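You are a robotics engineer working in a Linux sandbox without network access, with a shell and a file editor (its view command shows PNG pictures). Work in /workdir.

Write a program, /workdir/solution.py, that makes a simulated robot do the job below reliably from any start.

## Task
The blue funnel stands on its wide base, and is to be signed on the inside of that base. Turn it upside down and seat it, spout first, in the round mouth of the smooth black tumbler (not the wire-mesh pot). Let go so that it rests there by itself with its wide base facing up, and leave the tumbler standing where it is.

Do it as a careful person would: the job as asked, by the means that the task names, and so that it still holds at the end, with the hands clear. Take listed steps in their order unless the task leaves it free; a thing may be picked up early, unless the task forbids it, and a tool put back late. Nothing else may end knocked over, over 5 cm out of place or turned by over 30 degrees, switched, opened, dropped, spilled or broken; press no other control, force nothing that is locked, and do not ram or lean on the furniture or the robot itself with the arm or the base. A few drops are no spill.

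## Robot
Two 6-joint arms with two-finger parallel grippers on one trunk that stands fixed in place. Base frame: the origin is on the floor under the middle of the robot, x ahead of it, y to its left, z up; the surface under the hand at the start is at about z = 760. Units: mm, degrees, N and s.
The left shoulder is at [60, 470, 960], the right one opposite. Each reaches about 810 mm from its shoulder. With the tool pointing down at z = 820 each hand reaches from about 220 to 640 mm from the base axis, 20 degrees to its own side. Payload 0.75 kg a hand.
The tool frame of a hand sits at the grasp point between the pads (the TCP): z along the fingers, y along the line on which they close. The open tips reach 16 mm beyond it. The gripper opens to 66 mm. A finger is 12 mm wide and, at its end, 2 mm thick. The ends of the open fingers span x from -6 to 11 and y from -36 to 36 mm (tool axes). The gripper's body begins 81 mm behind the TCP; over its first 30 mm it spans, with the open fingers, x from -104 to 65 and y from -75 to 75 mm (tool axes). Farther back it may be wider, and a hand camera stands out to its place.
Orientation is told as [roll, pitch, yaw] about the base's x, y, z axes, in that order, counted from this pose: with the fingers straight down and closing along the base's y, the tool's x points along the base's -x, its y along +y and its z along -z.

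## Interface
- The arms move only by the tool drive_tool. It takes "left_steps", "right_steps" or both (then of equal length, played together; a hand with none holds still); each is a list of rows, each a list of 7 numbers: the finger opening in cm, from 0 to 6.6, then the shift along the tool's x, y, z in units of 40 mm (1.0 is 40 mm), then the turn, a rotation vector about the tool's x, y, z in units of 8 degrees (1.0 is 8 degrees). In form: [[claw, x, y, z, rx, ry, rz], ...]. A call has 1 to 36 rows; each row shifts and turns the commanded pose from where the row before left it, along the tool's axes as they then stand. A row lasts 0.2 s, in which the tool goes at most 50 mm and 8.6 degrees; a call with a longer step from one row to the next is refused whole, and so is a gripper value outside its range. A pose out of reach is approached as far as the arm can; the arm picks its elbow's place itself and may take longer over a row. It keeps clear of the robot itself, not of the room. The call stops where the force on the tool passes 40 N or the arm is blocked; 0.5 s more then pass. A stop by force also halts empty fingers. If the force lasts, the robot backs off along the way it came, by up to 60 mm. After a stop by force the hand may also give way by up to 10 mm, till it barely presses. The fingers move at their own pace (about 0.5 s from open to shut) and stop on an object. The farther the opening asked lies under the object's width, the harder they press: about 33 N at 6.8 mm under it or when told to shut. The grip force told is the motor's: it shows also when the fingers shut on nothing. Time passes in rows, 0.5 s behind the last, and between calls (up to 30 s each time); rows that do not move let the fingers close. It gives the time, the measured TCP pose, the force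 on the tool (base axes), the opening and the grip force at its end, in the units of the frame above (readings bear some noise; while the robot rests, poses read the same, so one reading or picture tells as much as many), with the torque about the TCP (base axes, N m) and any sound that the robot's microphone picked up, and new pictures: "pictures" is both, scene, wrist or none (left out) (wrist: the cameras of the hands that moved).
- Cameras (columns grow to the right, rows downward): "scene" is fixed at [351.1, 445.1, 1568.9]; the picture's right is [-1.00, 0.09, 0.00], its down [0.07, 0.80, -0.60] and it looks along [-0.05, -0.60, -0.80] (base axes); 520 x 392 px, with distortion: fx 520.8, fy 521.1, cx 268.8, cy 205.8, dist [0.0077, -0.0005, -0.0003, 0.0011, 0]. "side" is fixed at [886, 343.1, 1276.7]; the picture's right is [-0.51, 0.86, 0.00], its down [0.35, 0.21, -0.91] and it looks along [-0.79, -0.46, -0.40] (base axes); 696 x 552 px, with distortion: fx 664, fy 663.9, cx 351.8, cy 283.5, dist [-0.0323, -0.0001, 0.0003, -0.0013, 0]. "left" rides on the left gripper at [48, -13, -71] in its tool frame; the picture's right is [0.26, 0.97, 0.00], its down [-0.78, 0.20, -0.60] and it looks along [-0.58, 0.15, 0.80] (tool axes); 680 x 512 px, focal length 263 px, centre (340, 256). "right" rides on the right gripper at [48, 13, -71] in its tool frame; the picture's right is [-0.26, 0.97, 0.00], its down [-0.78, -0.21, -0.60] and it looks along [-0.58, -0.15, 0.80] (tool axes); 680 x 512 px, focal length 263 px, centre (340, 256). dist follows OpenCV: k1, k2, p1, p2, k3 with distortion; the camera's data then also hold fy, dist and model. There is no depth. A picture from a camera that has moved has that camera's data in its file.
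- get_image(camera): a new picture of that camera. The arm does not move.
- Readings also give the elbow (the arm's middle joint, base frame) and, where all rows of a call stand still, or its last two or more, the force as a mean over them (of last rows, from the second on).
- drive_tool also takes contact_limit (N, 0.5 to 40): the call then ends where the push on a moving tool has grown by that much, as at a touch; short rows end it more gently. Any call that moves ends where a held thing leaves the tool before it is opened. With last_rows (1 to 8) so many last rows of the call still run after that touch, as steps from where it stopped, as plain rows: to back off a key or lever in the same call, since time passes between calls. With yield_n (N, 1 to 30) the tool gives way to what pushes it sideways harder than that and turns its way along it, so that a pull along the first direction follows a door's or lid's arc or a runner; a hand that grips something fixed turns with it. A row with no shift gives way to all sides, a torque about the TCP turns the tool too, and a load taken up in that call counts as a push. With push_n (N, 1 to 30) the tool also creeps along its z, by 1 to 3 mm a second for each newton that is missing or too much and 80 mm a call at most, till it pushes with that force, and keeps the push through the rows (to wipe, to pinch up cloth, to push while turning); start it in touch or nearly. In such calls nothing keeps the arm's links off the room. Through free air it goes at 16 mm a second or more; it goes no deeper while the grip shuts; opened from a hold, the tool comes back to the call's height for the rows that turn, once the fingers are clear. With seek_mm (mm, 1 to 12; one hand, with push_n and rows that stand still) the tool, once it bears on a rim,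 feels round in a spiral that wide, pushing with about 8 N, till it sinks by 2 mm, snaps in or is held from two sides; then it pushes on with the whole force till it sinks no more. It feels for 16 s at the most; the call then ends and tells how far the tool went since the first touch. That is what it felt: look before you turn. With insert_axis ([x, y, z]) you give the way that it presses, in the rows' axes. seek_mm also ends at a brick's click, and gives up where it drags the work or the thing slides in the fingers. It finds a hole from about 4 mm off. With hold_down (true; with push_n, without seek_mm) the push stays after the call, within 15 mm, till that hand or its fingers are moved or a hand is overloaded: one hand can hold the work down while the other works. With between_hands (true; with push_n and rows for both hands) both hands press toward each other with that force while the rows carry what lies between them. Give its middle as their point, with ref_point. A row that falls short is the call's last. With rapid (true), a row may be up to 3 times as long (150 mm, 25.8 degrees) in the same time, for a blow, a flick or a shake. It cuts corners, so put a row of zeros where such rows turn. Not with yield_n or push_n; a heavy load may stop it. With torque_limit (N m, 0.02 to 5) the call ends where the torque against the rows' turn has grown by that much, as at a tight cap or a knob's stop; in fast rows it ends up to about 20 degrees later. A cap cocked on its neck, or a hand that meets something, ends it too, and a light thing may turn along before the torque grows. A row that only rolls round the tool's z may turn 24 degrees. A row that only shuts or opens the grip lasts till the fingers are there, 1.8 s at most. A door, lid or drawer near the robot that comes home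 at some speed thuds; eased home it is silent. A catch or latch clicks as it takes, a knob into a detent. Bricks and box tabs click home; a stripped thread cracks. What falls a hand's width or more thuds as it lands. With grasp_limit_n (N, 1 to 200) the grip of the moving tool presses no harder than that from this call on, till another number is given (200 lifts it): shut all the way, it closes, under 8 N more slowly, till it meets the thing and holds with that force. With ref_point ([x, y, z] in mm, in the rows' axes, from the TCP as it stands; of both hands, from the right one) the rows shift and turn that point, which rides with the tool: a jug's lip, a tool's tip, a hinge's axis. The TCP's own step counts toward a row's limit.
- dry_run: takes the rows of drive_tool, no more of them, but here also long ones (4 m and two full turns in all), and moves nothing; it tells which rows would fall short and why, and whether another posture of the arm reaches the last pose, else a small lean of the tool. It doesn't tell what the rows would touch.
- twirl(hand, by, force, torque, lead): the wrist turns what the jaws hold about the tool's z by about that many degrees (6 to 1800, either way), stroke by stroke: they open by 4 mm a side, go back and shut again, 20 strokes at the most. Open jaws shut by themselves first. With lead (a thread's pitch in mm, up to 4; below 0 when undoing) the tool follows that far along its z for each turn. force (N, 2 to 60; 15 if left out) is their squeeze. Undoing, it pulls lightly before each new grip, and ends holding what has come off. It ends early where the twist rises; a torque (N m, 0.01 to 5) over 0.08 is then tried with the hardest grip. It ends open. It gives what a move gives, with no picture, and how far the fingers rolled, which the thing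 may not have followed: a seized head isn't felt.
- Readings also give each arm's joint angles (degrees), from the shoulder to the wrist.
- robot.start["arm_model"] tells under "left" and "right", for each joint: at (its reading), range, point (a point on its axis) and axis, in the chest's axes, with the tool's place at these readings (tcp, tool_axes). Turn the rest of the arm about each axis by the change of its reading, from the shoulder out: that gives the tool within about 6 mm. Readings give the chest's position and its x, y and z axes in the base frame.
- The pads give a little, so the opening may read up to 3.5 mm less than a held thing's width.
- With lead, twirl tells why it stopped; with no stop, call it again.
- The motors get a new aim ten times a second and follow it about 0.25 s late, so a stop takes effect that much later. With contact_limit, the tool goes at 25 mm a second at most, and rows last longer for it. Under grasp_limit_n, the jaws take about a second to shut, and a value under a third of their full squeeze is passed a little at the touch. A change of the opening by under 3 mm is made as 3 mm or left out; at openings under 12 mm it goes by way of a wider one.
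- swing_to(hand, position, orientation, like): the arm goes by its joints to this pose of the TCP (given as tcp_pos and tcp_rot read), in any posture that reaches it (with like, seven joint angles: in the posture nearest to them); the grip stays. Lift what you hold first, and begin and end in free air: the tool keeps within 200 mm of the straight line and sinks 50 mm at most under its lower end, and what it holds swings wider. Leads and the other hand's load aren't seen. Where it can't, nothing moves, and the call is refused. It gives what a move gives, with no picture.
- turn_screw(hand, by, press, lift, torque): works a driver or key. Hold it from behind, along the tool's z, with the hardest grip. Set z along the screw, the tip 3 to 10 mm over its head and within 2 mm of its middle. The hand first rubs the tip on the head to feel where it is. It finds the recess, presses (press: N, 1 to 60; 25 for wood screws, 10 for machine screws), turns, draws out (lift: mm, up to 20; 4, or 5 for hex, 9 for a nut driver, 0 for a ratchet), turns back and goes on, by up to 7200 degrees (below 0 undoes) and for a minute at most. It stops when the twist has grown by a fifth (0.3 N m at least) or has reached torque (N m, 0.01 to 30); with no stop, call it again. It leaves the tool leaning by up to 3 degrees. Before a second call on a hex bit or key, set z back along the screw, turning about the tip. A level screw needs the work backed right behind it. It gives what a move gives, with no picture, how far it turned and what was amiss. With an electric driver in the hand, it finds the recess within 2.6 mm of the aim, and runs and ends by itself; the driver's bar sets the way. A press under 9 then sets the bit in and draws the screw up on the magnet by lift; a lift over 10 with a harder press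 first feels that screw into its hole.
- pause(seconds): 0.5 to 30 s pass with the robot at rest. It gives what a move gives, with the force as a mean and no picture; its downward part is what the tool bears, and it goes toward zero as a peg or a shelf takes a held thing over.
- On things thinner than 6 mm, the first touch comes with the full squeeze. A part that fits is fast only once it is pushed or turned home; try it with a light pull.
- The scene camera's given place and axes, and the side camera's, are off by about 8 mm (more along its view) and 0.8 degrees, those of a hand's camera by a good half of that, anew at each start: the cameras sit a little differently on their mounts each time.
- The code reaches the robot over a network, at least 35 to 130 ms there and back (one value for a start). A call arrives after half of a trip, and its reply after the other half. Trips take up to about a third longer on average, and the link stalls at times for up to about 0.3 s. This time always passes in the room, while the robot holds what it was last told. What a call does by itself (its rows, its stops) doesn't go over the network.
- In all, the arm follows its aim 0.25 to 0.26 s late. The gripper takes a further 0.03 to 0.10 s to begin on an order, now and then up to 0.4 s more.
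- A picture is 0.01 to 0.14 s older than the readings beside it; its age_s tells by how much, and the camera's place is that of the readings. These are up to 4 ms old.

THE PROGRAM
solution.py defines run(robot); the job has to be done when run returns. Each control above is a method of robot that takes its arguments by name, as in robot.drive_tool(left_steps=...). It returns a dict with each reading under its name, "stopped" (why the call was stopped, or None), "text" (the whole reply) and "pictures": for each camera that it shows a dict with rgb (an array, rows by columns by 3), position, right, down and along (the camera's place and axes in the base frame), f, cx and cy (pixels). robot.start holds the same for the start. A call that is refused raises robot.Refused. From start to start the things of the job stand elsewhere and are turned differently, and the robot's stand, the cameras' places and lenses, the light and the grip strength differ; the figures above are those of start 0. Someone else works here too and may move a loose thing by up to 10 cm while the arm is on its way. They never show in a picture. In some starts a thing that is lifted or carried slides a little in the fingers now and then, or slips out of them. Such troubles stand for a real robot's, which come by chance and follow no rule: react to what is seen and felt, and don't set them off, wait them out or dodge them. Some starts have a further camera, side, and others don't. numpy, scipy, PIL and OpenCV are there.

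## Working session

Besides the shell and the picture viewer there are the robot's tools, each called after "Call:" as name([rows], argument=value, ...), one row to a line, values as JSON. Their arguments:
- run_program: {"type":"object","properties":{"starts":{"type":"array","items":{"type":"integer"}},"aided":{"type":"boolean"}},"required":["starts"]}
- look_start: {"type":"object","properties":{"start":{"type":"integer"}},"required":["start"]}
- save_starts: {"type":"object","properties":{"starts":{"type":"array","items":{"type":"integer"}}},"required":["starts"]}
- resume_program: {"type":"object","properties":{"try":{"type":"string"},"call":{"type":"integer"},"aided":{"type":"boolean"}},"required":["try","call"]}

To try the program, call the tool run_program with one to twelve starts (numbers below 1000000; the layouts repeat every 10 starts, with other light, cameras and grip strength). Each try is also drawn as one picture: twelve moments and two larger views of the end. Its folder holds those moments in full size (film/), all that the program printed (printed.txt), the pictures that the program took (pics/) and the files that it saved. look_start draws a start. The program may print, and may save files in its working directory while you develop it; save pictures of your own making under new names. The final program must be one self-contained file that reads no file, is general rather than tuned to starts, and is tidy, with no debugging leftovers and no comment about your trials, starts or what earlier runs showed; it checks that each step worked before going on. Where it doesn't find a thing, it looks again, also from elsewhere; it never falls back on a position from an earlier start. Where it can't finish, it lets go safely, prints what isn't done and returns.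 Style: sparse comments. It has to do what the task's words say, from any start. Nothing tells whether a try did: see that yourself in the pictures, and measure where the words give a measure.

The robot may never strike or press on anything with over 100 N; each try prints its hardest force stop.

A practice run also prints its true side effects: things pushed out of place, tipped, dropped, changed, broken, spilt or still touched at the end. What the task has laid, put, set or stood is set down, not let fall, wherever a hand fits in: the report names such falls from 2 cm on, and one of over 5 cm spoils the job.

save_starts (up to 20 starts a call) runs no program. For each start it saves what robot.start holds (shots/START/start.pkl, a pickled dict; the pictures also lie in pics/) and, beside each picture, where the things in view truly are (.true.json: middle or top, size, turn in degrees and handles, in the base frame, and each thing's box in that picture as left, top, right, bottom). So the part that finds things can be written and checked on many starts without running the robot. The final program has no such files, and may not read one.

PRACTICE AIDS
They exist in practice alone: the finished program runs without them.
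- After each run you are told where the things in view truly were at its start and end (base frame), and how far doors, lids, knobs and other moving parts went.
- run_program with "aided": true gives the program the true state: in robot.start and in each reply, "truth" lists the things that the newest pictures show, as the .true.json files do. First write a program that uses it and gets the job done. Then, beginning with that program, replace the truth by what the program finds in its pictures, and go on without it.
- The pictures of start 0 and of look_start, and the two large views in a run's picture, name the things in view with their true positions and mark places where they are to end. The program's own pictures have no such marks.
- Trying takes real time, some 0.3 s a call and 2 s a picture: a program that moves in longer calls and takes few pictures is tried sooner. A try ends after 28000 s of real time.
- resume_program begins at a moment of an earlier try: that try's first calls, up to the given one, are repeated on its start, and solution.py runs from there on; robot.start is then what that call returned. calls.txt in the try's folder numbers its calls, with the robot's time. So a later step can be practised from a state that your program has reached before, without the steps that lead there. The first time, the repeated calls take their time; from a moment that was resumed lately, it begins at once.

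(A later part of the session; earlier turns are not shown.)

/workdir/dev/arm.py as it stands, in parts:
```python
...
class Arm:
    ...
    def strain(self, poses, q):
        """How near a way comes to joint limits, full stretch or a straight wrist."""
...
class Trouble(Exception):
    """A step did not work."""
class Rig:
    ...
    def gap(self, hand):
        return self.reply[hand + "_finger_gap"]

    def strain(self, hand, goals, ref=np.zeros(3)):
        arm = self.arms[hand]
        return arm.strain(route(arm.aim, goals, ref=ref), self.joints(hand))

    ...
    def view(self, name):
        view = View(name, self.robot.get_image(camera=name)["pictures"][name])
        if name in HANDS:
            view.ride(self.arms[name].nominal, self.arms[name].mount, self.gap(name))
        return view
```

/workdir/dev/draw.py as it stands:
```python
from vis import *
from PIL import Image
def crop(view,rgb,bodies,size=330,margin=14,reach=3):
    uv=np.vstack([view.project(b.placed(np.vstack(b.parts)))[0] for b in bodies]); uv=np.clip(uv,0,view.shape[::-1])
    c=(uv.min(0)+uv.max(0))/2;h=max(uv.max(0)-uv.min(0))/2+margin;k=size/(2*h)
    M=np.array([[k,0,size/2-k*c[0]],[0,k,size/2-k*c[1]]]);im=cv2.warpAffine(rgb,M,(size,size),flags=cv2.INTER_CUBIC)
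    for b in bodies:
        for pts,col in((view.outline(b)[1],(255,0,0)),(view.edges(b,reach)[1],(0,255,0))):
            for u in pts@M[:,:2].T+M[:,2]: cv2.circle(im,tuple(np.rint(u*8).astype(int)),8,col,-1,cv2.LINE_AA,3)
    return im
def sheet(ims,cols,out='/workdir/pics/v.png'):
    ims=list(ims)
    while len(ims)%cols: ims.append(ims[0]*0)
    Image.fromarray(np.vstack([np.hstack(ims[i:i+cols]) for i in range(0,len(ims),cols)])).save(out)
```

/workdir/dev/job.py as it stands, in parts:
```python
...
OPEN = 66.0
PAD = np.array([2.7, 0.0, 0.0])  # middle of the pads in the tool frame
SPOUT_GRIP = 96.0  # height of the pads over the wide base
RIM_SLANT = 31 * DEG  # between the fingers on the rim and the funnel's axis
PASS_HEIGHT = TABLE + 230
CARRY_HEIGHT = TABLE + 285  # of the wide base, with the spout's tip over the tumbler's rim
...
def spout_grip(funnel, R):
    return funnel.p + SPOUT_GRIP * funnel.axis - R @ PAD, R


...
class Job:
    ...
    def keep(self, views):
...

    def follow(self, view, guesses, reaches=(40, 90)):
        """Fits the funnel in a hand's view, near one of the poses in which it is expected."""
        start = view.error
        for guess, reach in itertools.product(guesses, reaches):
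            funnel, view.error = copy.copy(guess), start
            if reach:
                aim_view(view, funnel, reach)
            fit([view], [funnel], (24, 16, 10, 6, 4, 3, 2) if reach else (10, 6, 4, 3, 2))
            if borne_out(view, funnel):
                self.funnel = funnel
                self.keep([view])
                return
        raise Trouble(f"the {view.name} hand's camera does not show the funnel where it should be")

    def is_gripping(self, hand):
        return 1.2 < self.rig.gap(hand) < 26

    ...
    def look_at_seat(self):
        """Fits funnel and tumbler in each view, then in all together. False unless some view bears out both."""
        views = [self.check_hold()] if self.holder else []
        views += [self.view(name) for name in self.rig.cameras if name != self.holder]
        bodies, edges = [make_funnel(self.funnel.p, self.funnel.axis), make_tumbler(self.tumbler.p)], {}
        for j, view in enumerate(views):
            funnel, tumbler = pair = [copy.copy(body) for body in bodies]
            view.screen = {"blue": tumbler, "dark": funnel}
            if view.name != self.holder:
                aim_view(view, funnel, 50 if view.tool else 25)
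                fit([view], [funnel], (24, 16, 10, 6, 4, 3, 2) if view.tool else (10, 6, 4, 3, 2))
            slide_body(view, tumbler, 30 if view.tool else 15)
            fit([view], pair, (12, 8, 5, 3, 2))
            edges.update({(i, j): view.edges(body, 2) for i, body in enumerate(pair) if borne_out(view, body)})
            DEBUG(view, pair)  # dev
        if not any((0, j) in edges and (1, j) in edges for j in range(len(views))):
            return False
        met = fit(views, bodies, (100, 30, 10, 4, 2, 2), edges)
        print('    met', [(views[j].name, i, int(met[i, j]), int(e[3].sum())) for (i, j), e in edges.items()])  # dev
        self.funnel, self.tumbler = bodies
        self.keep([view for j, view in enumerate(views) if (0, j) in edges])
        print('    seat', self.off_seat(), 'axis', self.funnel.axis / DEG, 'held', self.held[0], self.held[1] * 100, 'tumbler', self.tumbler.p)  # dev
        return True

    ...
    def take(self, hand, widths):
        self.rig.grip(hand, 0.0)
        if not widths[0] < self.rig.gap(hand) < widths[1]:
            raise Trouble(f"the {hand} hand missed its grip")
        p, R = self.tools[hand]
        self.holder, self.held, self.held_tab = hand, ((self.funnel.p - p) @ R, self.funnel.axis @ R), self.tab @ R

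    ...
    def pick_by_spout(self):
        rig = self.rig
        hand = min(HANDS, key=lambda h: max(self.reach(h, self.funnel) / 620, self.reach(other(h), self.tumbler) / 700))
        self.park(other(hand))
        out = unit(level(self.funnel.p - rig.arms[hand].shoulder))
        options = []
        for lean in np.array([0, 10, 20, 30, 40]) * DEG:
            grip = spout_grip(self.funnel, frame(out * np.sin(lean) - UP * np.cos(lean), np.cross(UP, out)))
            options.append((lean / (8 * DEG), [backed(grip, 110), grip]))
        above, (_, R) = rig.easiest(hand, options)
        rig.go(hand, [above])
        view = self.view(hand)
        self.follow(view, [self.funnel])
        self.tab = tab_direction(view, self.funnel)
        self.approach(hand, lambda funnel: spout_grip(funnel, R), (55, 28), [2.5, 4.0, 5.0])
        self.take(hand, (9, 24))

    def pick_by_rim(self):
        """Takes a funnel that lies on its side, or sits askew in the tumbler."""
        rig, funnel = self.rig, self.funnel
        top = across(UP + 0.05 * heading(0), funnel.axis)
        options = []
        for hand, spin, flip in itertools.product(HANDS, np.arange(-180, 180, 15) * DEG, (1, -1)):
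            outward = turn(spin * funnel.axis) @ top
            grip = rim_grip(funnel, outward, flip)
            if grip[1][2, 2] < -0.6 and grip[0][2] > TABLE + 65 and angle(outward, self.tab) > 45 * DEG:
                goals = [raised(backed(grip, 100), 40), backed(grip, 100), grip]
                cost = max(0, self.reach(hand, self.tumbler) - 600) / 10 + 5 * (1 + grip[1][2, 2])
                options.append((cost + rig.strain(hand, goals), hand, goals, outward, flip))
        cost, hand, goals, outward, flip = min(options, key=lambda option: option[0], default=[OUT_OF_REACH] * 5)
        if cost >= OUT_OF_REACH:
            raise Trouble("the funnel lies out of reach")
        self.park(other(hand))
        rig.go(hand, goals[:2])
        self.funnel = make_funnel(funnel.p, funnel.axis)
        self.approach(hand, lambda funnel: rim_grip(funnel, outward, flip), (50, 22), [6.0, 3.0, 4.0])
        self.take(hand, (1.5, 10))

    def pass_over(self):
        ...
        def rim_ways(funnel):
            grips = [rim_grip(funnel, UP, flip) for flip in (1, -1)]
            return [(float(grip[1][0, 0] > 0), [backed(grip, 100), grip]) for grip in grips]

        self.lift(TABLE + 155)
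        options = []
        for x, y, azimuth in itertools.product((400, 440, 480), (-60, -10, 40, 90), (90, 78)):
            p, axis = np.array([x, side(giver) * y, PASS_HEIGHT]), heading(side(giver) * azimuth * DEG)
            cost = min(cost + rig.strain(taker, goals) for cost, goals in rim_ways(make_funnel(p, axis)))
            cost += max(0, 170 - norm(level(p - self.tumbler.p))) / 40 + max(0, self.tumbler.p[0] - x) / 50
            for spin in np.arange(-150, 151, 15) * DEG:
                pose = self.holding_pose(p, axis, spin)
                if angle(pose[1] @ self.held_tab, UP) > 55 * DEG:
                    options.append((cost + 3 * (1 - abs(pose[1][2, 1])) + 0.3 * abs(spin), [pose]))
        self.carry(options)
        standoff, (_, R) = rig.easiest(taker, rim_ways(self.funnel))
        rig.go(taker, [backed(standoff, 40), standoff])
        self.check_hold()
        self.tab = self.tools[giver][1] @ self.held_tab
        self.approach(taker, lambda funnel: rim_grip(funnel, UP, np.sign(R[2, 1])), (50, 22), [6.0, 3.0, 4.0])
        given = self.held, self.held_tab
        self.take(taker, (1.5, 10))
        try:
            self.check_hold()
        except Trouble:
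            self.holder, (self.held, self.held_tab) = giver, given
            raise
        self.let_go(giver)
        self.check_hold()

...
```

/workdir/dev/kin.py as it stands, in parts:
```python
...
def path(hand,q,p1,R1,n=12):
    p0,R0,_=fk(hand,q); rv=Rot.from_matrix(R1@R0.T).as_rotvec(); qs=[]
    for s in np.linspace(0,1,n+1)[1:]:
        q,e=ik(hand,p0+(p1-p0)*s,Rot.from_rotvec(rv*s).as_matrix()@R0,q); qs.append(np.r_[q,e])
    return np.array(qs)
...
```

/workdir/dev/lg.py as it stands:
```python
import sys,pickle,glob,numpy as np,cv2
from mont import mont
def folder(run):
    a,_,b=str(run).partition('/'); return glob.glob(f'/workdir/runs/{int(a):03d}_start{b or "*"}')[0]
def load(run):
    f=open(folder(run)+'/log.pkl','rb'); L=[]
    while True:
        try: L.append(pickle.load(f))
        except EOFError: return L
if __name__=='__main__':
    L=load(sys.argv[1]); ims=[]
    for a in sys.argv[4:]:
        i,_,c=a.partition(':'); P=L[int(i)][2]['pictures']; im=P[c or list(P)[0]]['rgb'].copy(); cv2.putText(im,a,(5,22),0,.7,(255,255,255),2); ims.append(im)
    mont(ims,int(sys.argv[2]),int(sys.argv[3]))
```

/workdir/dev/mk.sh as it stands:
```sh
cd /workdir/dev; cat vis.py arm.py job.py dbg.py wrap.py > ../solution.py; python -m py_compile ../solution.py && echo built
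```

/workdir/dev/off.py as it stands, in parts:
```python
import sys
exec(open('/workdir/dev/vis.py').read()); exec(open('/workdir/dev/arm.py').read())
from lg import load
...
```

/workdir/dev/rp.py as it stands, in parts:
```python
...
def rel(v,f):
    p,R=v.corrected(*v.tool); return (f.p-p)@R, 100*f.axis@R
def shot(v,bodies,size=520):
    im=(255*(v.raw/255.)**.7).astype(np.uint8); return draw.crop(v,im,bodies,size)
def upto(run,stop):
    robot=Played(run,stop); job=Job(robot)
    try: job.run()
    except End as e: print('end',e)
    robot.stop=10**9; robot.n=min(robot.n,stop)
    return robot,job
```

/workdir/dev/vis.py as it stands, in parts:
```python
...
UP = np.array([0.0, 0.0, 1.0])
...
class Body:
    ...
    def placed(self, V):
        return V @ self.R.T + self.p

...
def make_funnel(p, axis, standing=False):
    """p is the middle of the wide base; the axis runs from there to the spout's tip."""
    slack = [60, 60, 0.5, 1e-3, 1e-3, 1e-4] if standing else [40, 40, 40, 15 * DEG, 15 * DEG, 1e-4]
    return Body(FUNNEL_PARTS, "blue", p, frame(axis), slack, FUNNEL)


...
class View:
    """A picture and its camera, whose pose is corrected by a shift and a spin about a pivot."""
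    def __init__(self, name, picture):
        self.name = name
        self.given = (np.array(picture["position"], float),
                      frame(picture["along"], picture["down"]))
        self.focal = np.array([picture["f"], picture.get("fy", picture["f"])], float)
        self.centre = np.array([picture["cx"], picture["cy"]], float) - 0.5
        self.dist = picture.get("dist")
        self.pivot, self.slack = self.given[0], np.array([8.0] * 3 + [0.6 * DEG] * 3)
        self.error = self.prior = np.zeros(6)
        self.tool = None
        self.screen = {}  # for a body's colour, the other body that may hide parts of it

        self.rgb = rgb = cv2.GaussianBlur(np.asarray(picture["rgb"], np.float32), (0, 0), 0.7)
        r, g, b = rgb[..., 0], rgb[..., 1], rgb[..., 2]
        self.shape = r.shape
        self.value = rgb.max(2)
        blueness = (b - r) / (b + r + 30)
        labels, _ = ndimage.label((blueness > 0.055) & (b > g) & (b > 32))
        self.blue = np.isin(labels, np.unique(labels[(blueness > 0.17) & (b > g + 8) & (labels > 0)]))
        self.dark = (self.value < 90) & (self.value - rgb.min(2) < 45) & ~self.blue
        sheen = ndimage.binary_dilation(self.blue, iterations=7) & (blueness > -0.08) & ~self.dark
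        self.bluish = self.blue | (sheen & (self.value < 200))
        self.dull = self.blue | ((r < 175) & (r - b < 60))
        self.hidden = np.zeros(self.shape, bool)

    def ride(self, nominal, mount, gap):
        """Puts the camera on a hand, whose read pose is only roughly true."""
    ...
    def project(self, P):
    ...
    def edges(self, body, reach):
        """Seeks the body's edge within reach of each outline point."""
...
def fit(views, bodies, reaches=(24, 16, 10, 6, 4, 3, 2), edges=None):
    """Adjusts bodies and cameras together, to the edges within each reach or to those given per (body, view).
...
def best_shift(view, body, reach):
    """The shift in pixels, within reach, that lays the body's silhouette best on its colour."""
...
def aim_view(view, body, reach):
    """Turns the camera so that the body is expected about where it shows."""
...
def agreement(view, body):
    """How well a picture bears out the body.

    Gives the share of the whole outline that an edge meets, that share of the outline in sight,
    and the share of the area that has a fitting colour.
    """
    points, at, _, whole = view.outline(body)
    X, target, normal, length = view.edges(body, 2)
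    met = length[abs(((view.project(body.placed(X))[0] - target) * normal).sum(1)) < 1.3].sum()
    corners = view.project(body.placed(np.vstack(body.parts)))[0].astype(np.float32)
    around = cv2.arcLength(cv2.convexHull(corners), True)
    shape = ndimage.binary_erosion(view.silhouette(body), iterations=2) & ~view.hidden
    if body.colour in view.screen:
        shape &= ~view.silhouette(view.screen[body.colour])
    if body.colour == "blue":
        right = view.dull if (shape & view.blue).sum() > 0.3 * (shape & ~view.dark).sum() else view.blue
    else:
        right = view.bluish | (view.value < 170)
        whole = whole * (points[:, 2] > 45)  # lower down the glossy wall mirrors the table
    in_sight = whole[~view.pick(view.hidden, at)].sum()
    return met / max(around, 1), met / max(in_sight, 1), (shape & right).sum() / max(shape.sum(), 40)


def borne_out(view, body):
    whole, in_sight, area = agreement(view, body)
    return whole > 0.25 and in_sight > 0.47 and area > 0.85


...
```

```bash
cd /workdir/dev; cat > t11.py <<'EOF'
from rp import *
import io,contextlib,glob,os
from multiprocessing import Pool
def one(run):
    out=[]
    old=Job.follow
    def follow(s,view,guesses,reaches=(40,90)):
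        ok=0
        try: old(s,view,guesses,reaches); ok=1
        finally:
            f=s.funnel
            if not ok: f=copy.copy(guesses[0]); fit([view],[f],(10,6,4,3,2))
            out.append((s.rig.robot.n,ok,view.name==s.holder,*agreement(view,f)))
    Job.follow=follow
    with contextlib.redirect_stdout(io.StringIO()): robot,job=upto(run,int(sys.argv[2]))
    Job.follow=old
    o=np.array(out,float); s=f'{run:8} n{robot.n:3} fails {int((1-o[:,1]).sum())}'
    for h in (0,1):
        m=o[o[:,2]==h]
        if len(m): s+=f"  min {(m[:,3:].min(0)*100).round()} at {m[m[:,3:].argmin(0),0]} mean {(m[:,3:].mean(0)*100).round()}"
    return s
if __name__=='__main__':
    runs=[f"{int(os.path.basename(f)[:3])}/{f.split('start')[1]}" for f in sorted(glob.glob('/workdir/runs/'+sys.argv[1]+'*'))]
    with Pool(2) as p:
        for o in p.imap(one,runs): print(o)
EOF
time python t11.py '01[01]' 45 > a.txt
python - <<'EOF'
s=open('/workdir/dev/vis.py').read()
s=s.replace("self.dull = self.blue | ((r < 175) & (r - b < 60))","self.dull = self.blue | ((r < 175) & (r - b < 60)) | ((g < 240) & (r - b < 28))")
open('/workdir/dev/vis.py','w').write(s)
EOF
python t11.py '01[01]' 45 > b.txt; paste -d'\n' a.txt b.txt
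```

```text
10/14    n 45 fails 0  min [65. 71. 99.] at [31. 31. 27.] mean [ 84.  85. 100.]  min [44. 62. 98.] at [41. 41. 43.] mean [61. 80. 99.]
10/14    n 45 fails 0  min [ 65.  71. 100.] at [31. 31.  7.] mean [ 84.  85. 100.]  min [43. 61. 98.] at [41. 41. 43.] mean [ 61.  80. 100.]
10/15    n 45 fails 0  min [65. 75. 97.] at [14. 14. 12.] mean [77. 81. 98.]  min [40. 52. 93.] at [39. 39. 20.] mean [54. 71. 97.]
10/15    n 45 fails 0  min [ 72.  78. 100.] at [29. 29. 14.] mean [ 83.  87. 100.]  min [39. 52. 94.] at [39. 39. 20.] mean [56. 73. 98.]
10/5     n 45 fails 0  min [ 69.  75. 100.] at [29. 29.  7.] mean [ 82.  87. 100.]  min [36. 50. 97.] at [41. 41. 41.] mean [52. 73. 99.]
10/5     n 45 fails 0  min [ 69.  75. 100.] at [29. 29. 27.] mean [ 83.  88. 100.]  min [38. 53. 97.] at [39. 39. 41.] mean [52. 74. 99.]
10/7     n 45 fails 0  min [59. 65. 99.] at [29. 29. 12.] mean [ 79.  84. 100.]  min [35. 57. 97.] at [41. 31. 20.] mean [50. 75. 99.]
10/7     n 45 fails 0  min [ 59.  65. 100.] at [29. 29. 12.] mean [ 79.  84. 100.]  min [35. 52. 98.] at [41. 31. 18.] mean [49. 74. 99.]
10/8     n 45 fails 0  min [ 68.  83. 100.] at [10. 30. 10.] mean [ 89.  93. 100.]  min [48. 67. 93.] at [40. 40. 21.] mean [60. 80. 98.]
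10/8     n 13 fails 1  min [ 5.  5. 33.] at [10. 10. 10.] mean [65. 65. 78.]
10/9     n 45 fails 0  min [68. 75. 98.] at [10. 31. 15.] mean [ 84.  87. 100.]  min [40. 52. 97.] at [41. 41. 41.] mean [56. 71. 98.]
10/9     n 45 fails 0  min [67. 74. 98.] at [10. 31. 15.] mean [ 84.  87. 100.]  min [39. 52. 97.] at [43. 43. 41.] mean [56. 72. 99.]
11/100   n 45 fails 0  min [72. 79. 99.] at [29. 29. 14.] mean [ 89.  90. 100.]  min [47. 67. 96.] at [39. 39. 39.] mean [62. 82. 98.]
11/100   n 45 fails 0  min [ 71.  79. 100.] at [29. 29. 14.] mean [ 89.  90. 100.]  min [47. 68. 96.] at [39. 39. 39.] mean [62. 82. 99.]
11/1099  n 45 fails 0  min [68. 75. 97.] at [32. 32. 14.] mean [85. 85. 99.]  min [47. 62. 92.] at [44. 44. 22.] mean [57. 71. 98.]
11/1099  n 45 fails 0  min [68. 75. 97.] at [32. 32. 14.] mean [85. 85. 99.]  min [47. 62. 93.] at [44. 44. 22.] mean [57. 71. 98.]
11/211   n 45 fails 0  min [75. 82. 99.] at [29. 29. 12.] mean [ 90.  91. 100.]  min [51. 69. 96.] at [41. 41. 22.] mean [63. 81. 99.]
11/211   n 45 fails 0  min [ 76.  83. 100.] at [29. 29. 27.] mean [ 91.  92. 100.]  min [49. 67. 98.] at [41. 41. 22.] mean [63. 81. 99.]
11/322   n 45 fails 0  min [63. 70. 95.] at [30. 30. 12.] mean [81. 82. 99.]  min [43. 58. 94.] at [42. 42. 20.] mean [57. 74. 98.]
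11/322   n 45 fails 0  min [63. 69. 98.] at [30. 30. 14.] mean [ 82.  83. 100.]  min [43. 59. 96.] at [42. 42. 20.] mean [58. 75. 98.]
11/433   n 45 fails 0  min [64. 69. 98.] at [30. 30. 15.] mean [ 84.  84. 100.]  min [40. 61. 92.] at [40. 40. 21.] mean [57. 76. 97.]
11/433   n 45 fails 0  min [ 65.  70. 100.] at [30. 30. 10.] mean [ 86.  86. 100.]  min [40. 61. 94.] at [40. 40. 23.] mean [58. 77. 98.]
11/544   n 45 fails 0  min [ 62.  67. 100.] at [30. 30. 30.] mean [ 83.  83. 100.]  min [39. 54. 95.] at [40. 40. 20.] mean [57. 74. 98.]
11/544   n 45 fails 0  min [ 64.  69. 100.] at [30. 30. 14.] mean [ 83.  84. 100.]  min [39. 54. 96.] at [40. 40. 40.] mean [57. 74. 99.]
11/655   n 45 fails 1  min [42. 57. 92.] at [13. 13.  7.] mean [73. 76. 97.]  min [27. 44. 90.] at [18. 18. 24.] mean [39. 59. 96.]
11/655   n 19 fails 0  min [37. 62. 96.] at [18. 10. 18.] mean [68. 77. 98.]
11/766   n 45 fails 0  min [73. 80. 98.] at [30. 30. 15.] mean [ 86.  88. 100.]  min [51. 69. 97.] at [42. 23. 21.] mean [59. 79. 99.]
11/766   n 45 fails 0  min [71. 77. 99.] at [30. 30. 10.] mean [ 87.  89. 100.]  min [52. 69. 98.] at [42. 23. 21.] mean [60. 80. 99.]
11/877   n 45 fails 0  min [68. 75. 99.] at [10. 30. 13.] mean [ 83.  88. 100.]  min [38. 50. 93.] at [38. 38. 23.] mean [55. 71. 98.]
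11/877   n 45 fails 0  min [ 68.  76. 100.] at [10. 30. 30.] mean [ 83.  88. 100.]  min [40. 52. 97.] at [38. 38. 42.] mean [55. 71. 99.]
11/988   n 45 fails 0  min [ 75.  82. 100.] at [29. 29. 29.] mean [ 91.  92. 100.]  min [40. 58. 98.] at [39. 39. 39.] mean [58. 79. 99.]
11/988   n 45 fails 0  min [ 75.  82. 100.] at [29. 29. 29.] mean [ 91.  92. 100.]  min [40. 58. 98.] at [39. 39. 39.] mean [58. 79. 99.]
real	0m50.011s
user	1m34.024s
sys	0m2.352s
```

```bash
cd /workdir/dev; cat > t8.py <<'EOF'
from rp import *
import rp,io,contextlib
ims=[]
def watch(run,show=(),size=400,verbose=False):
    old=Job.follow
    def follow(s,view,guesses,reaches=(40,90)):
        ok=0
        try: old(s,view,guesses,reaches); ok=1
        finally:
            f=s.funnel
            if not ok: f=copy.copy(guesses[0]); fit([view],[f],(10,6,4,3,2))
            p,a=rel(view,f); a=a/100
            n=s.rig.robot.n
            if verbose or n in show: print(run,n,view.name,ok,'p',p,'axis',a*57.3,np.array(agreement(view,f))*100,s.rig.gap(view.name),file=sys.stderr)
            if n in show: ims.append(shot(view,[f],size))
    Job.follow=follow
    with contextlib.redirect_stdout(io.StringIO()): robot,job=upto(run,max(show))
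    Job.follow=old
if __name__=='__main__':
    for a in sys.argv[1:]:
        r,n=a.split(':'); watch(r,[int(x) for x in n.split(',')])
    draw.sheet(ims,3)
EOF
rm -f ../pics/v.png; python t8.py 11/877:38 10/15:39 10/5:41 10/7:31 11/544:40 10/8:10
```

```text
11/877 38 right 1 p [  5.3 -48.2  16.8] axis [ 2.  27.2 50.4] [39.5 52.  99.9] 2.8
10/15 39 right 1 p [  1.8 -47.8  15.2] axis [ 1.  28.1 49.9] [39.3 51.9 97. ] 4.3
10/5 41 right 1 p [  2.6 -46.8  16.2] axis [-0.3 29.7 49. ] [38.6 53.4 96.6] 2.2
10/7 31 right 1 p [  1.8 -48.3  15.8] axis [-1.1 29.1 49.3] [ 38.5  52.3 100. ] 3.8
11/544 40 right 1 p [ -0.8 -45.2  13.4] axis [ 3.2 28.4 49.7] [38.6 53.9 96.1] 2.7
10/8 10 left 0 p [  4.6  26.8 156.6] axis [ -1.5  -0.5 -57.3] [ 5.2  5.1 33.3] 65.9
```

View /workdir/pics/v.png

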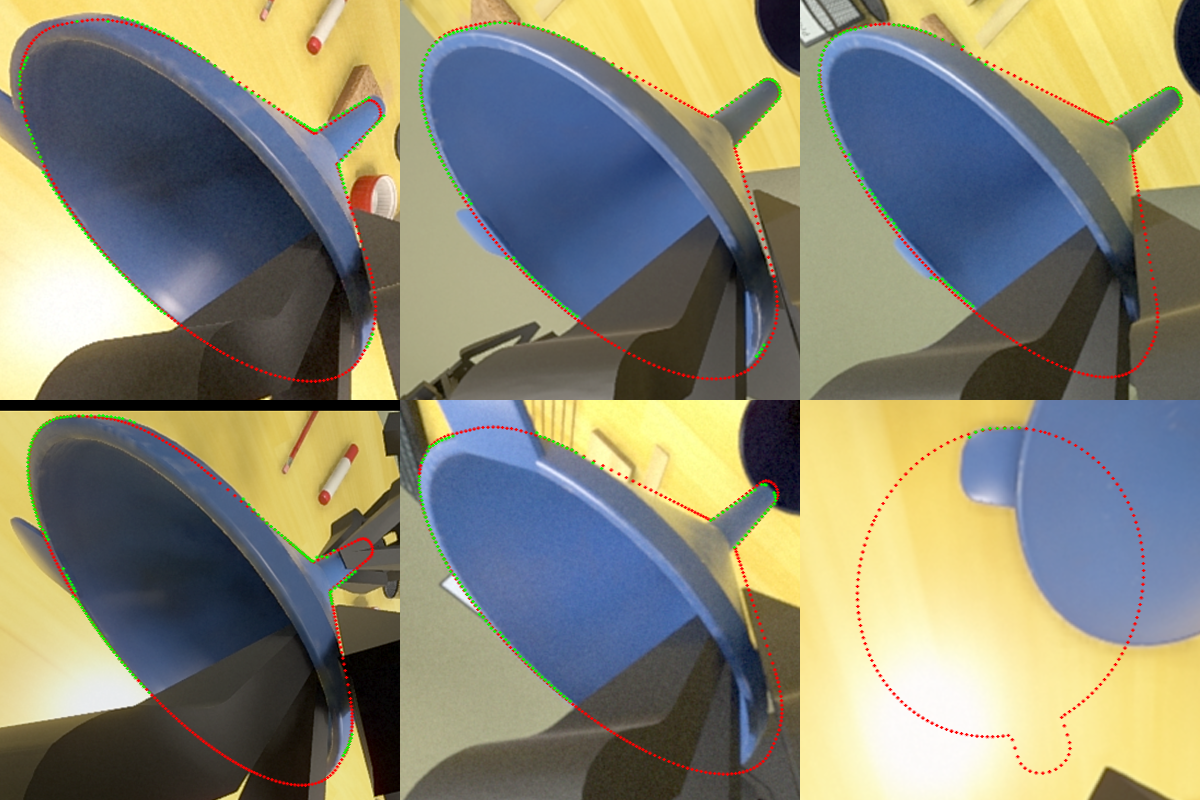

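```bash
cd /workdir/dev; python - <<'EOF'
s=open('vis.py').read()
s=s.replace("""    X, target, normal, length = view.edges(body, 2)
    met = length[abs(((view.project(body.placed(X))[0] - target) * normal).sum(1)) < 1.3].sum()
""","""    X, target, normal, length = view.edges(body, 3 if view.tool else 2)
    uv, depth = view.project(body.placed(X))
    met = length[abs(((uv - target) * normal).sum(1)) < np.maximum(1.3, 0.6 * view.focal[0] / depth)].sum()
""")
s=s.replace('''def borne_out(view, body):
    whole, in_sight, area = agreement(view, body)
    return whole > 0.25 and in_sight > 0.47 and area > 0.85
''','''def support(view, body):
    """The share of the outline in sight that an edge meets, or zero if the picture doesn't bear out the body."""
    whole, in_sight, area = agreement(view, body)
    return in_sight if whole > 0.25 and in_sight > 0.45 and area > 0.85 else 0.0
''')
open('vis.py','w').write(s)
s=open('job.py').read()
s=s.replace('''    def follow(self, view, guesses, reaches=(40, 90)):
        """Fits the funnel in a hand's view, near one of the poses in which it is expected."""
        start = view.error
        for guess, reach in itertools.product(guesses, reaches):
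            funnel, view.error = copy.copy(guess), start
            if reach:
                aim_view(view, funnel, reach)
            fit([view], [funnel], (24, 16, 10, 6, 4, 3, 2) if reach else (10, 6, 4, 3, 2))
            if borne_out(view, funnel):
                self.funnel = funnel
                self.keep([view])
                return
        raise Trouble(f"the {view.name} hand's camera does not show the funnel where it should be")
''','''    def follow(self, view, guesses, reaches=(40, 90, 200)):
        """Fits the funnel in a hand's view, near one of the poses in which it is expected."""
        start, best = view.error, (0.0,)
        for guess, reach in itertools.product(guesses, reaches):
            funnel, view.error = copy.copy(guess), start
            if reach:
                aim_view(view, funnel, reach)
            fit([view], [funnel], (24, 16, 10, 6, 4, 3, 2) if reach else (10, 6, 4, 3, 2))
            best = max(best, (support(view, funnel), funnel, view.error), key=lambda found: found[0])
            if best[0] > 0.58:
                break
        if not best[0]:
            raise Trouble(f"the {view.name} hand's camera does not show the funnel where it should be")
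        _, self.funnel, view.error = best
        self.keep([view])
''')
s=s.replace("if borne_out(view, body)})","if support(view, body)})")
s=s.replace("""PAD = np.array([2.7, 0.0, 0.0])  # middle of the pads in the tool frame
SPOUT_GRIP = 96.0  # height of the pads over the wide base
""","""PAD = np.array([2.7, 0.0, 0.0])  # middle of the pads in the tool frame
TIPS = np.array([2.7, 0.0, 14.0])  # where they bear on the tapered spout
SPOUT_GRIP = 82.0  # height of the tips over the wide base
""")
s=s.replace("return funnel.p + SPOUT_GRIP * funnel.axis - R @ PAD, R","return funnel.p + SPOUT_GRIP * funnel.axis - R @ TIPS, R")
s=s.replace("return 1.2 < self.rig.gap(hand) < 26","return 0.7 < self.rig.gap(hand) < 26")
s=s.replace("self.take(hand, (9, 24))","self.take(hand, SPOUT_WIDTHS)").replace("self.take(hand, (1.5, 10))","self.take(hand, RIM_WIDTHS)").replace("self.take(taker, (1.5, 10))","self.take(taker, RIM_WIDTHS)")
s=s.replace("RIM_SLANT = 31","SPOUT_WIDTHS, RIM_WIDTHS = (13.5, 24.0), (0.7, 10.0)  # openings that a sound grip reads\nRIM_SLANT = 31")
open('job.py','w').write(s)
EOF
grep -n borne_out *.py; python t11.py '01[01]' 45;  cut -c1-200 ../runs/011_start1099/full.txt | sed -n 14,36p
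```

```text
10/14    n 45 fails 0  min [ 68.  74. 100.] at [31. 31.  7.] mean [ 84.  85. 100.]  min [43. 61. 98.] at [41. 41. 43.] mean [ 61.  80. 100.]
10/15    n 45 fails 0  min [ 74.  81. 100.] at [29. 29. 14.] mean [ 83.  88. 100.]  min [43. 58. 94.] at [39. 39. 20.] mean [58. 76. 98.]
10/5     n 45 fails 0  min [ 72.  78. 100.] at [29. 29. 27.] mean [ 83.  88. 100.]  min [40. 55. 97.] at [41. 41. 41.] mean [53. 75. 99.]
10/7     n 45 fails 0  min [ 74.  80. 100.] at [29. 27. 12.] mean [ 82.  87. 100.]  min [36. 59. 98.] at [41. 31. 18.] mean [51. 77. 99.]
10/8     n 13 fails 1  min [ 5.  5. 33.] at [10. 10. 10.] mean [65. 65. 78.]
10/9     n 45 fails 0  min [66. 79. 98.] at [10. 31. 15.] mean [ 85.  88. 100.]  min [44. 59. 96.] at [43. 43. 43.] mean [58. 74. 99.]
11/100   n 45 fails 0  min [ 76.  84. 100.] at [29. 29. 14.] mean [ 90.  91. 100.]  min [48. 70. 96.] at [39. 39. 39.] mean [64. 86. 99.]
11/1099  n 45 fails 0  min [74. 79. 97.] at [32. 14. 14.] mean [86. 86. 99.]  min [51. 64. 93.] at [44. 22. 22.] mean [60. 74. 98.]
11/211   n 45 fails 0  min [ 78.  86. 100.] at [29. 29. 27.] mean [ 91.  92. 100.]  min [52. 71. 98.] at [41. 41. 22.] mean [66. 84. 99.]
11/322   n 45 fails 0  min [68. 75. 98.] at [30. 30. 14.] mean [ 83.  84. 100.]  min [45. 61. 96.] at [42. 42. 20.] mean [59. 77. 98.]
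11/433   n 45 fails 0  min [ 76.  81. 100.] at [30. 28. 10.] mean [ 88.  88. 100.]  min [41. 62. 94.] at [40. 40. 23.] mean [60. 80. 98.]
11/544   n 45 fails 0  min [ 69.  74. 100.] at [30. 30. 14.] mean [ 85.  86. 100.]  min [42. 58. 96.] at [42. 42. 42.] mean [58. 76. 99.]
11/655   n 16 fails 0  min [57. 63. 97.] at [13. 10. 13.] mean [79. 82. 99.]
11/766   n 45 fails 0  min [73. 80. 99.] at [30. 30. 10.] mean [ 87.  89. 100.]  min [54. 68. 98.] at [23. 23. 21.] mean [61. 82. 99.]
11/877   n 45 fails 0  min [ 68.  79. 100.] at [10. 28. 30.] mean [ 85.  89. 100.]  min [43. 58. 97.] at [42. 42. 40.] mean [59. 77. 99.]
11/988   n 45 fails 0  min [ 77.  84. 100.] at [29. 29. 29.] mean [ 92.  93. 100.]  min [41. 58. 98.] at [39. 39. 39.] mean [59. 80. 99.]
  #18 left  #19 t20.8 l n9 p[412.  81. 985.] q[49. 28. 64. -4. 79.  3.] F[-2.  2. -9.] gap 16.9/31.9  
  #20 left  #21 t25.6 l n17 p[462. 181. 995.] q[ 12.  30. 102.  97.  84. -51.] F[ 3. -2.  5.] gap 16.9/32.3  
  #22 left  #23 t28.9 r n13 p[ 423.   14. 1103.] q[45. 19. 73. 42. 42. 38.] F[-12. -14.  -4.] gap 65.9/0.1  
  #24 left  #25 right    miss [-21.   14.9 111.4] [ 2.2  2.3 -1.9]
  #26 t30.5 r n3 p[ 445.   19. 1115.] q[43. 26. 60. 38. 52. 41.] F[-18. -15.  -8.] gap 65.9/0.1  
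  #27 t32.6 r n8 p[ 456.   68. 1081.] q[46. 37. 48. 35. 51. 45.] F[-18. -19.  -7.] gap 65.9/0.1  
  #28 right    miss [ 0.6 -0.8 48.8] [-0.2  0.4 -0.1]
  #29 t34.1 r n4 p[ 460.   90. 1064.] q[47. 42. 41. 34. 51. 47.] F[-20. -22.  -7.] gap 65.9/0.0  
  #30 right    miss [-0.2  0.7 21.5] [0.2 0.5 0.9]
  #31 t35.6 r n4 p[ 465.  108. 1054.] q[48. 50. 28. 33. 56. 51.] F[-20. -22.  -6.] gap 65.9/0.0  
  #32 right    miss [ 0.8 -2.  -0.4] [ 0.2 -0.2 -0.3]
  #33 t37.2 r n2 p[ 465.  109. 1053.] q[48. 50. 28. 32. 56. 52.] F[-21. -23.  -2.] gap 4.3/31.8  
  #34 right  #35 t38.7 l n2 p[462. 182. 993.] q[ 12.  30. 102.  97.  85. -51.] F[-0. -1.  3.] gap 65.9/0.0  
  #36 t40.5 l n6 p[467. 251. 990.] q[  3.  30. 104.  91.  92. -51.] F[ 6. -3.  2.] gap 65.9/0.0  
  #37 t44.6 l n18 p[ 378.  262. 1081.] q[33.  4. 82.  0. 94. 33.] F[-12.   9. -11.] gap 65.9/0.1  
  #38 right  #39 t45.5 r n4 p[ 464.  109. 1076.] q[48. 54. 16. 30. 62. 56.] F[-10. -11.  -2.] gap 4.0/31.9  ['right hand out of reach, approached as far as the arm can: row 1 (row 1: the arm is stretc
  #40 right  #41 t52.6 r n31 p[ 521. -104. 1008.] q[  31.   37.   48.   23.   78. -139.] F[11.  7. -2.] gap 4.0/32.2  
  #42 right  #43 t55.5 l n11 p[ 436.   78. 1065.] q[46. 12. 81.  2. 49. -3.] F[-11.  13.  -5.] gap 65.9/0.0  
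    reckon [ 1.   1.  91.2] axis [ -1.6  -1.2 -57.3]
  #44 right  #45 scene  #46 left  #47 side    met [('right', 0, 356, 477), ('right', 1, 180, 262), ('scene', 0, 221, 238), ('scene', 1, 76, 92), ('left', 0, 221, 251), ('left', 1, 271, 271), ('side', 
    seat [ 2.5 -2.1 93.1] axis [ -1.2  -2.3 -57.2] held [  2.  -47.5  15. ] [ 1.9 49.1 87.1] tumbler [534.7 -55.5 760.1]
  #48 t58.3 r n6 p[ 520. -101.  970.] q[  31.   35.   60.   25.   67. -144.] F[24. 13.  2.] gap 4.0/31.9  
    reckon [-1.5  0.2 56.8] axis [  0.3  -0.1 -57.3]
```

```bash
cd /workdir/dev; cut -c1-200 ../runs/010_start8/full.txt | sed -n 1,16p; cat > t12.py <<'EOF'
from rp import *
import io,contextlib
with contextlib.redirect_stdout(io.StringIO()): robot,job=upto('10/8',9)
r=robot.L[10][2]; a=job.rig.arms['left']; ims=[]
for reach in (40,90,200):
    v=View('left',r['pictures']['left']); v.ride(a.nominal,a.mount,65.9); v.error=job.errors['left']
    f=copy.copy(job.funnel); print(best_shift(v,f,reach)); aim_view(v,f,reach); ims.append(draw.crop(v,v.raw.copy(),[f],400)); fit([v],[f]); ims.append(draw.crop(v,v.raw.copy(),[f],400)); print(f.p,v.error,agreement(v,f))
draw.sheet(ims,3)
EOF
rm -f ../pics/v.png; python t12.py
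```

```text
  #1 scene  #2 right  #3 left  #4 side    found [501.5 233.7 760. ] [ 0. -0.  1.] tab [-0.3 -0.9 -0. ] tumbler [533.1 -50.2 760. ]
  #5 t7.8 r n10 p[ 380. -259. 1072.] q[33.  6. 81.  0. 95. 33.] F[ 2.  1. -5.] gap 65.9/0.0  
  #6 t10.2 l n9 p[500. 233. 968.] q[28. 30. 64.  0. 86.  0.] F[-17.   8.  -4.] gap 65.9/0.1  
  #7 left  #8 left    miss [-10.8  -7.5 111. ] [-0.2 -1.1  0.2]
  #9 t12.6 l n7 p[511. 222. 917.] q[29. 34. 68.  0. 77.  0.] F[2. 0. 5.] gap 65.9/0.0  
  #10 left    miss [55.2 70.8 60.9] [-1.3  1.6  0.4]
  #11 t14.7 l n6 p[493. 306. 899.] q[21. 27. 84. -1. 72. -7.] F[19. -9. -0.] gap 65.9/0.1  
  #12 t16.2 l n5 p[496. 306. 883.] q[21. 27. 86. -1. 66. -7.] F[ 3. -2.  6.] gap 65.9/0.0  
  #13 left    miss [ 3.4  4.4 24.8] [ 0.3 -0.4  0.4]
  #14 t17.8 l n4 p[494. 311. 858.] q[20. 28. 89. -1. 62. -8.] F[ 3. -3.  6.] gap 65.9/0.0  
  #15 left    miss [ 0.4  0.9 -0.2] [ 0.4 -0.6 -1.7]
  #16 t19.4 l n2 p[494. 311. 858.] q[20. 28. 89. -1. 62. -8.] F[-1. -1.  5.] gap 16.5/33.0  
  #17 left  #18 t21.8 l n8 p[494. 313. 993.] q[20. 22. 72. -1. 88. -9.] F[-2. -0. -9.] gap 16.7/33.3  
  #19 left  #20 t27.1 l n19 p[424. 184. 985.] q[ 13.  30. 104.  90.  91.  -1.] F[11. -0. -3.] gap 16.5/33.2  
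  #21 left  #22 t30.5 r n13 p[ 386.   14. 1088.] q[48. 14. 84. 47. 36. 32.] F[-12. -14.  -5.] gap 65.9/0.0  
  #23 left  #24 right    miss [-2.  11.4 96.6] [ 1.  -1.5  0.2]
[ 40. -40.]
[476.9 310.2 760. ] [ 0.5 -1.6 -0.8 -0.   0.1 -0. ] (np.float64(0.030323672641787737), np.float64(0.0486742136196205), np.float64(0.8498747186478107))
[ 90. -43.]
[485.3 274.2 760.1] [  0.3  -0.9 -16.7  -0.1   0.   -0. ] (np.float64(0.1493047192736339), np.float64(0.24825334704197594), np.float64(0.8763802654571142))
[116. -40.]
[493.8 309.5 760. ] [ 0.2 -1.5 -0.  -0.   0.   0. ] (np.float64(0.6860659643211354), np.float64(0.9248397160962993), np.float64(0.9979421377557196))
```

View /workdir/pics/v.png

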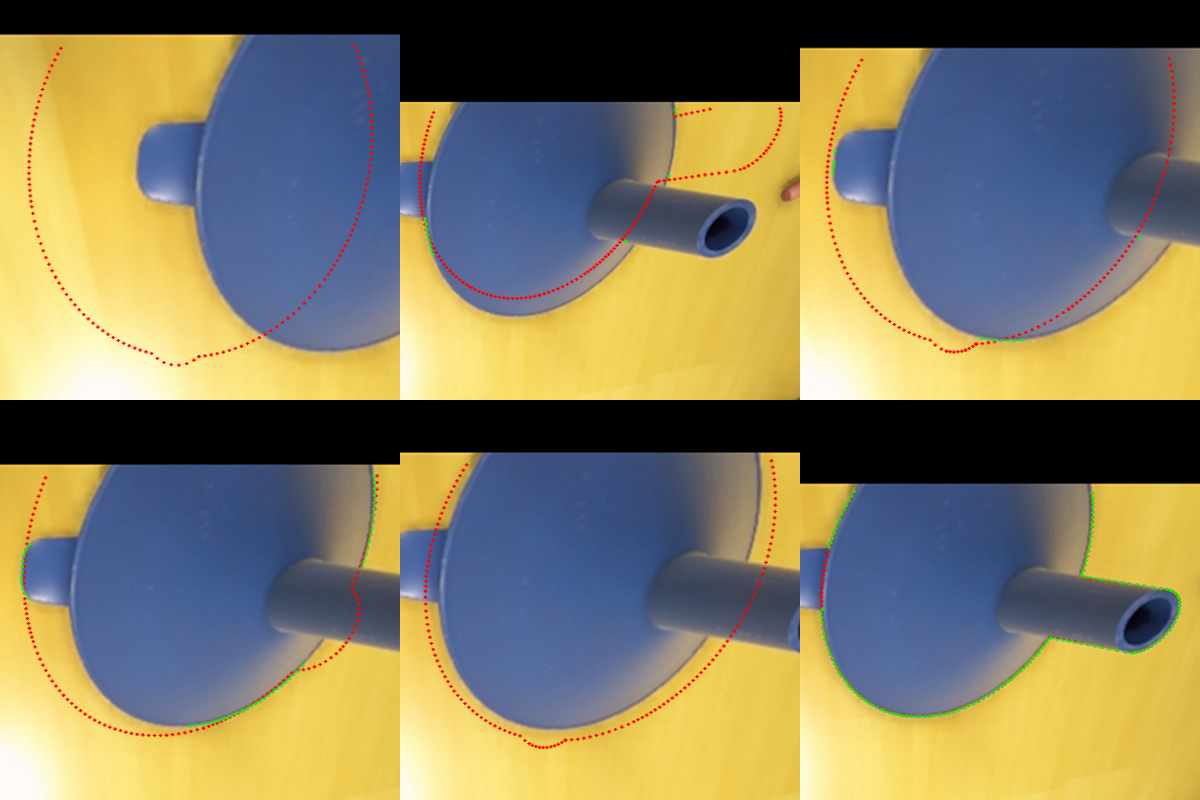

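```bash
cd /workdir/dev; sed -i 's/def follow(s,view,guesses,reaches=(40,90)):/def follow(s,view,guesses,*reaches):/; s/old(s,view,guesses,reaches)/old(s,view,guesses,*reaches)/' t8.py t11.py
python - <<'EOF'
s=open('job.py').read()
s=s.replace("""            cost = min(cost + rig.strain(taker, goals) for cost, goals in rim_ways(make_funnel(p, axis)))
""","""            farthest = make_funnel(p + 20 * axis + 20 * UP, axis)
            cost = min(cost + rig.strain(taker, goals) for cost, goals in rim_ways(farthest))
""")
open('job.py','w').write(s)
EOF
sh mk.sh
```

```text
built
```

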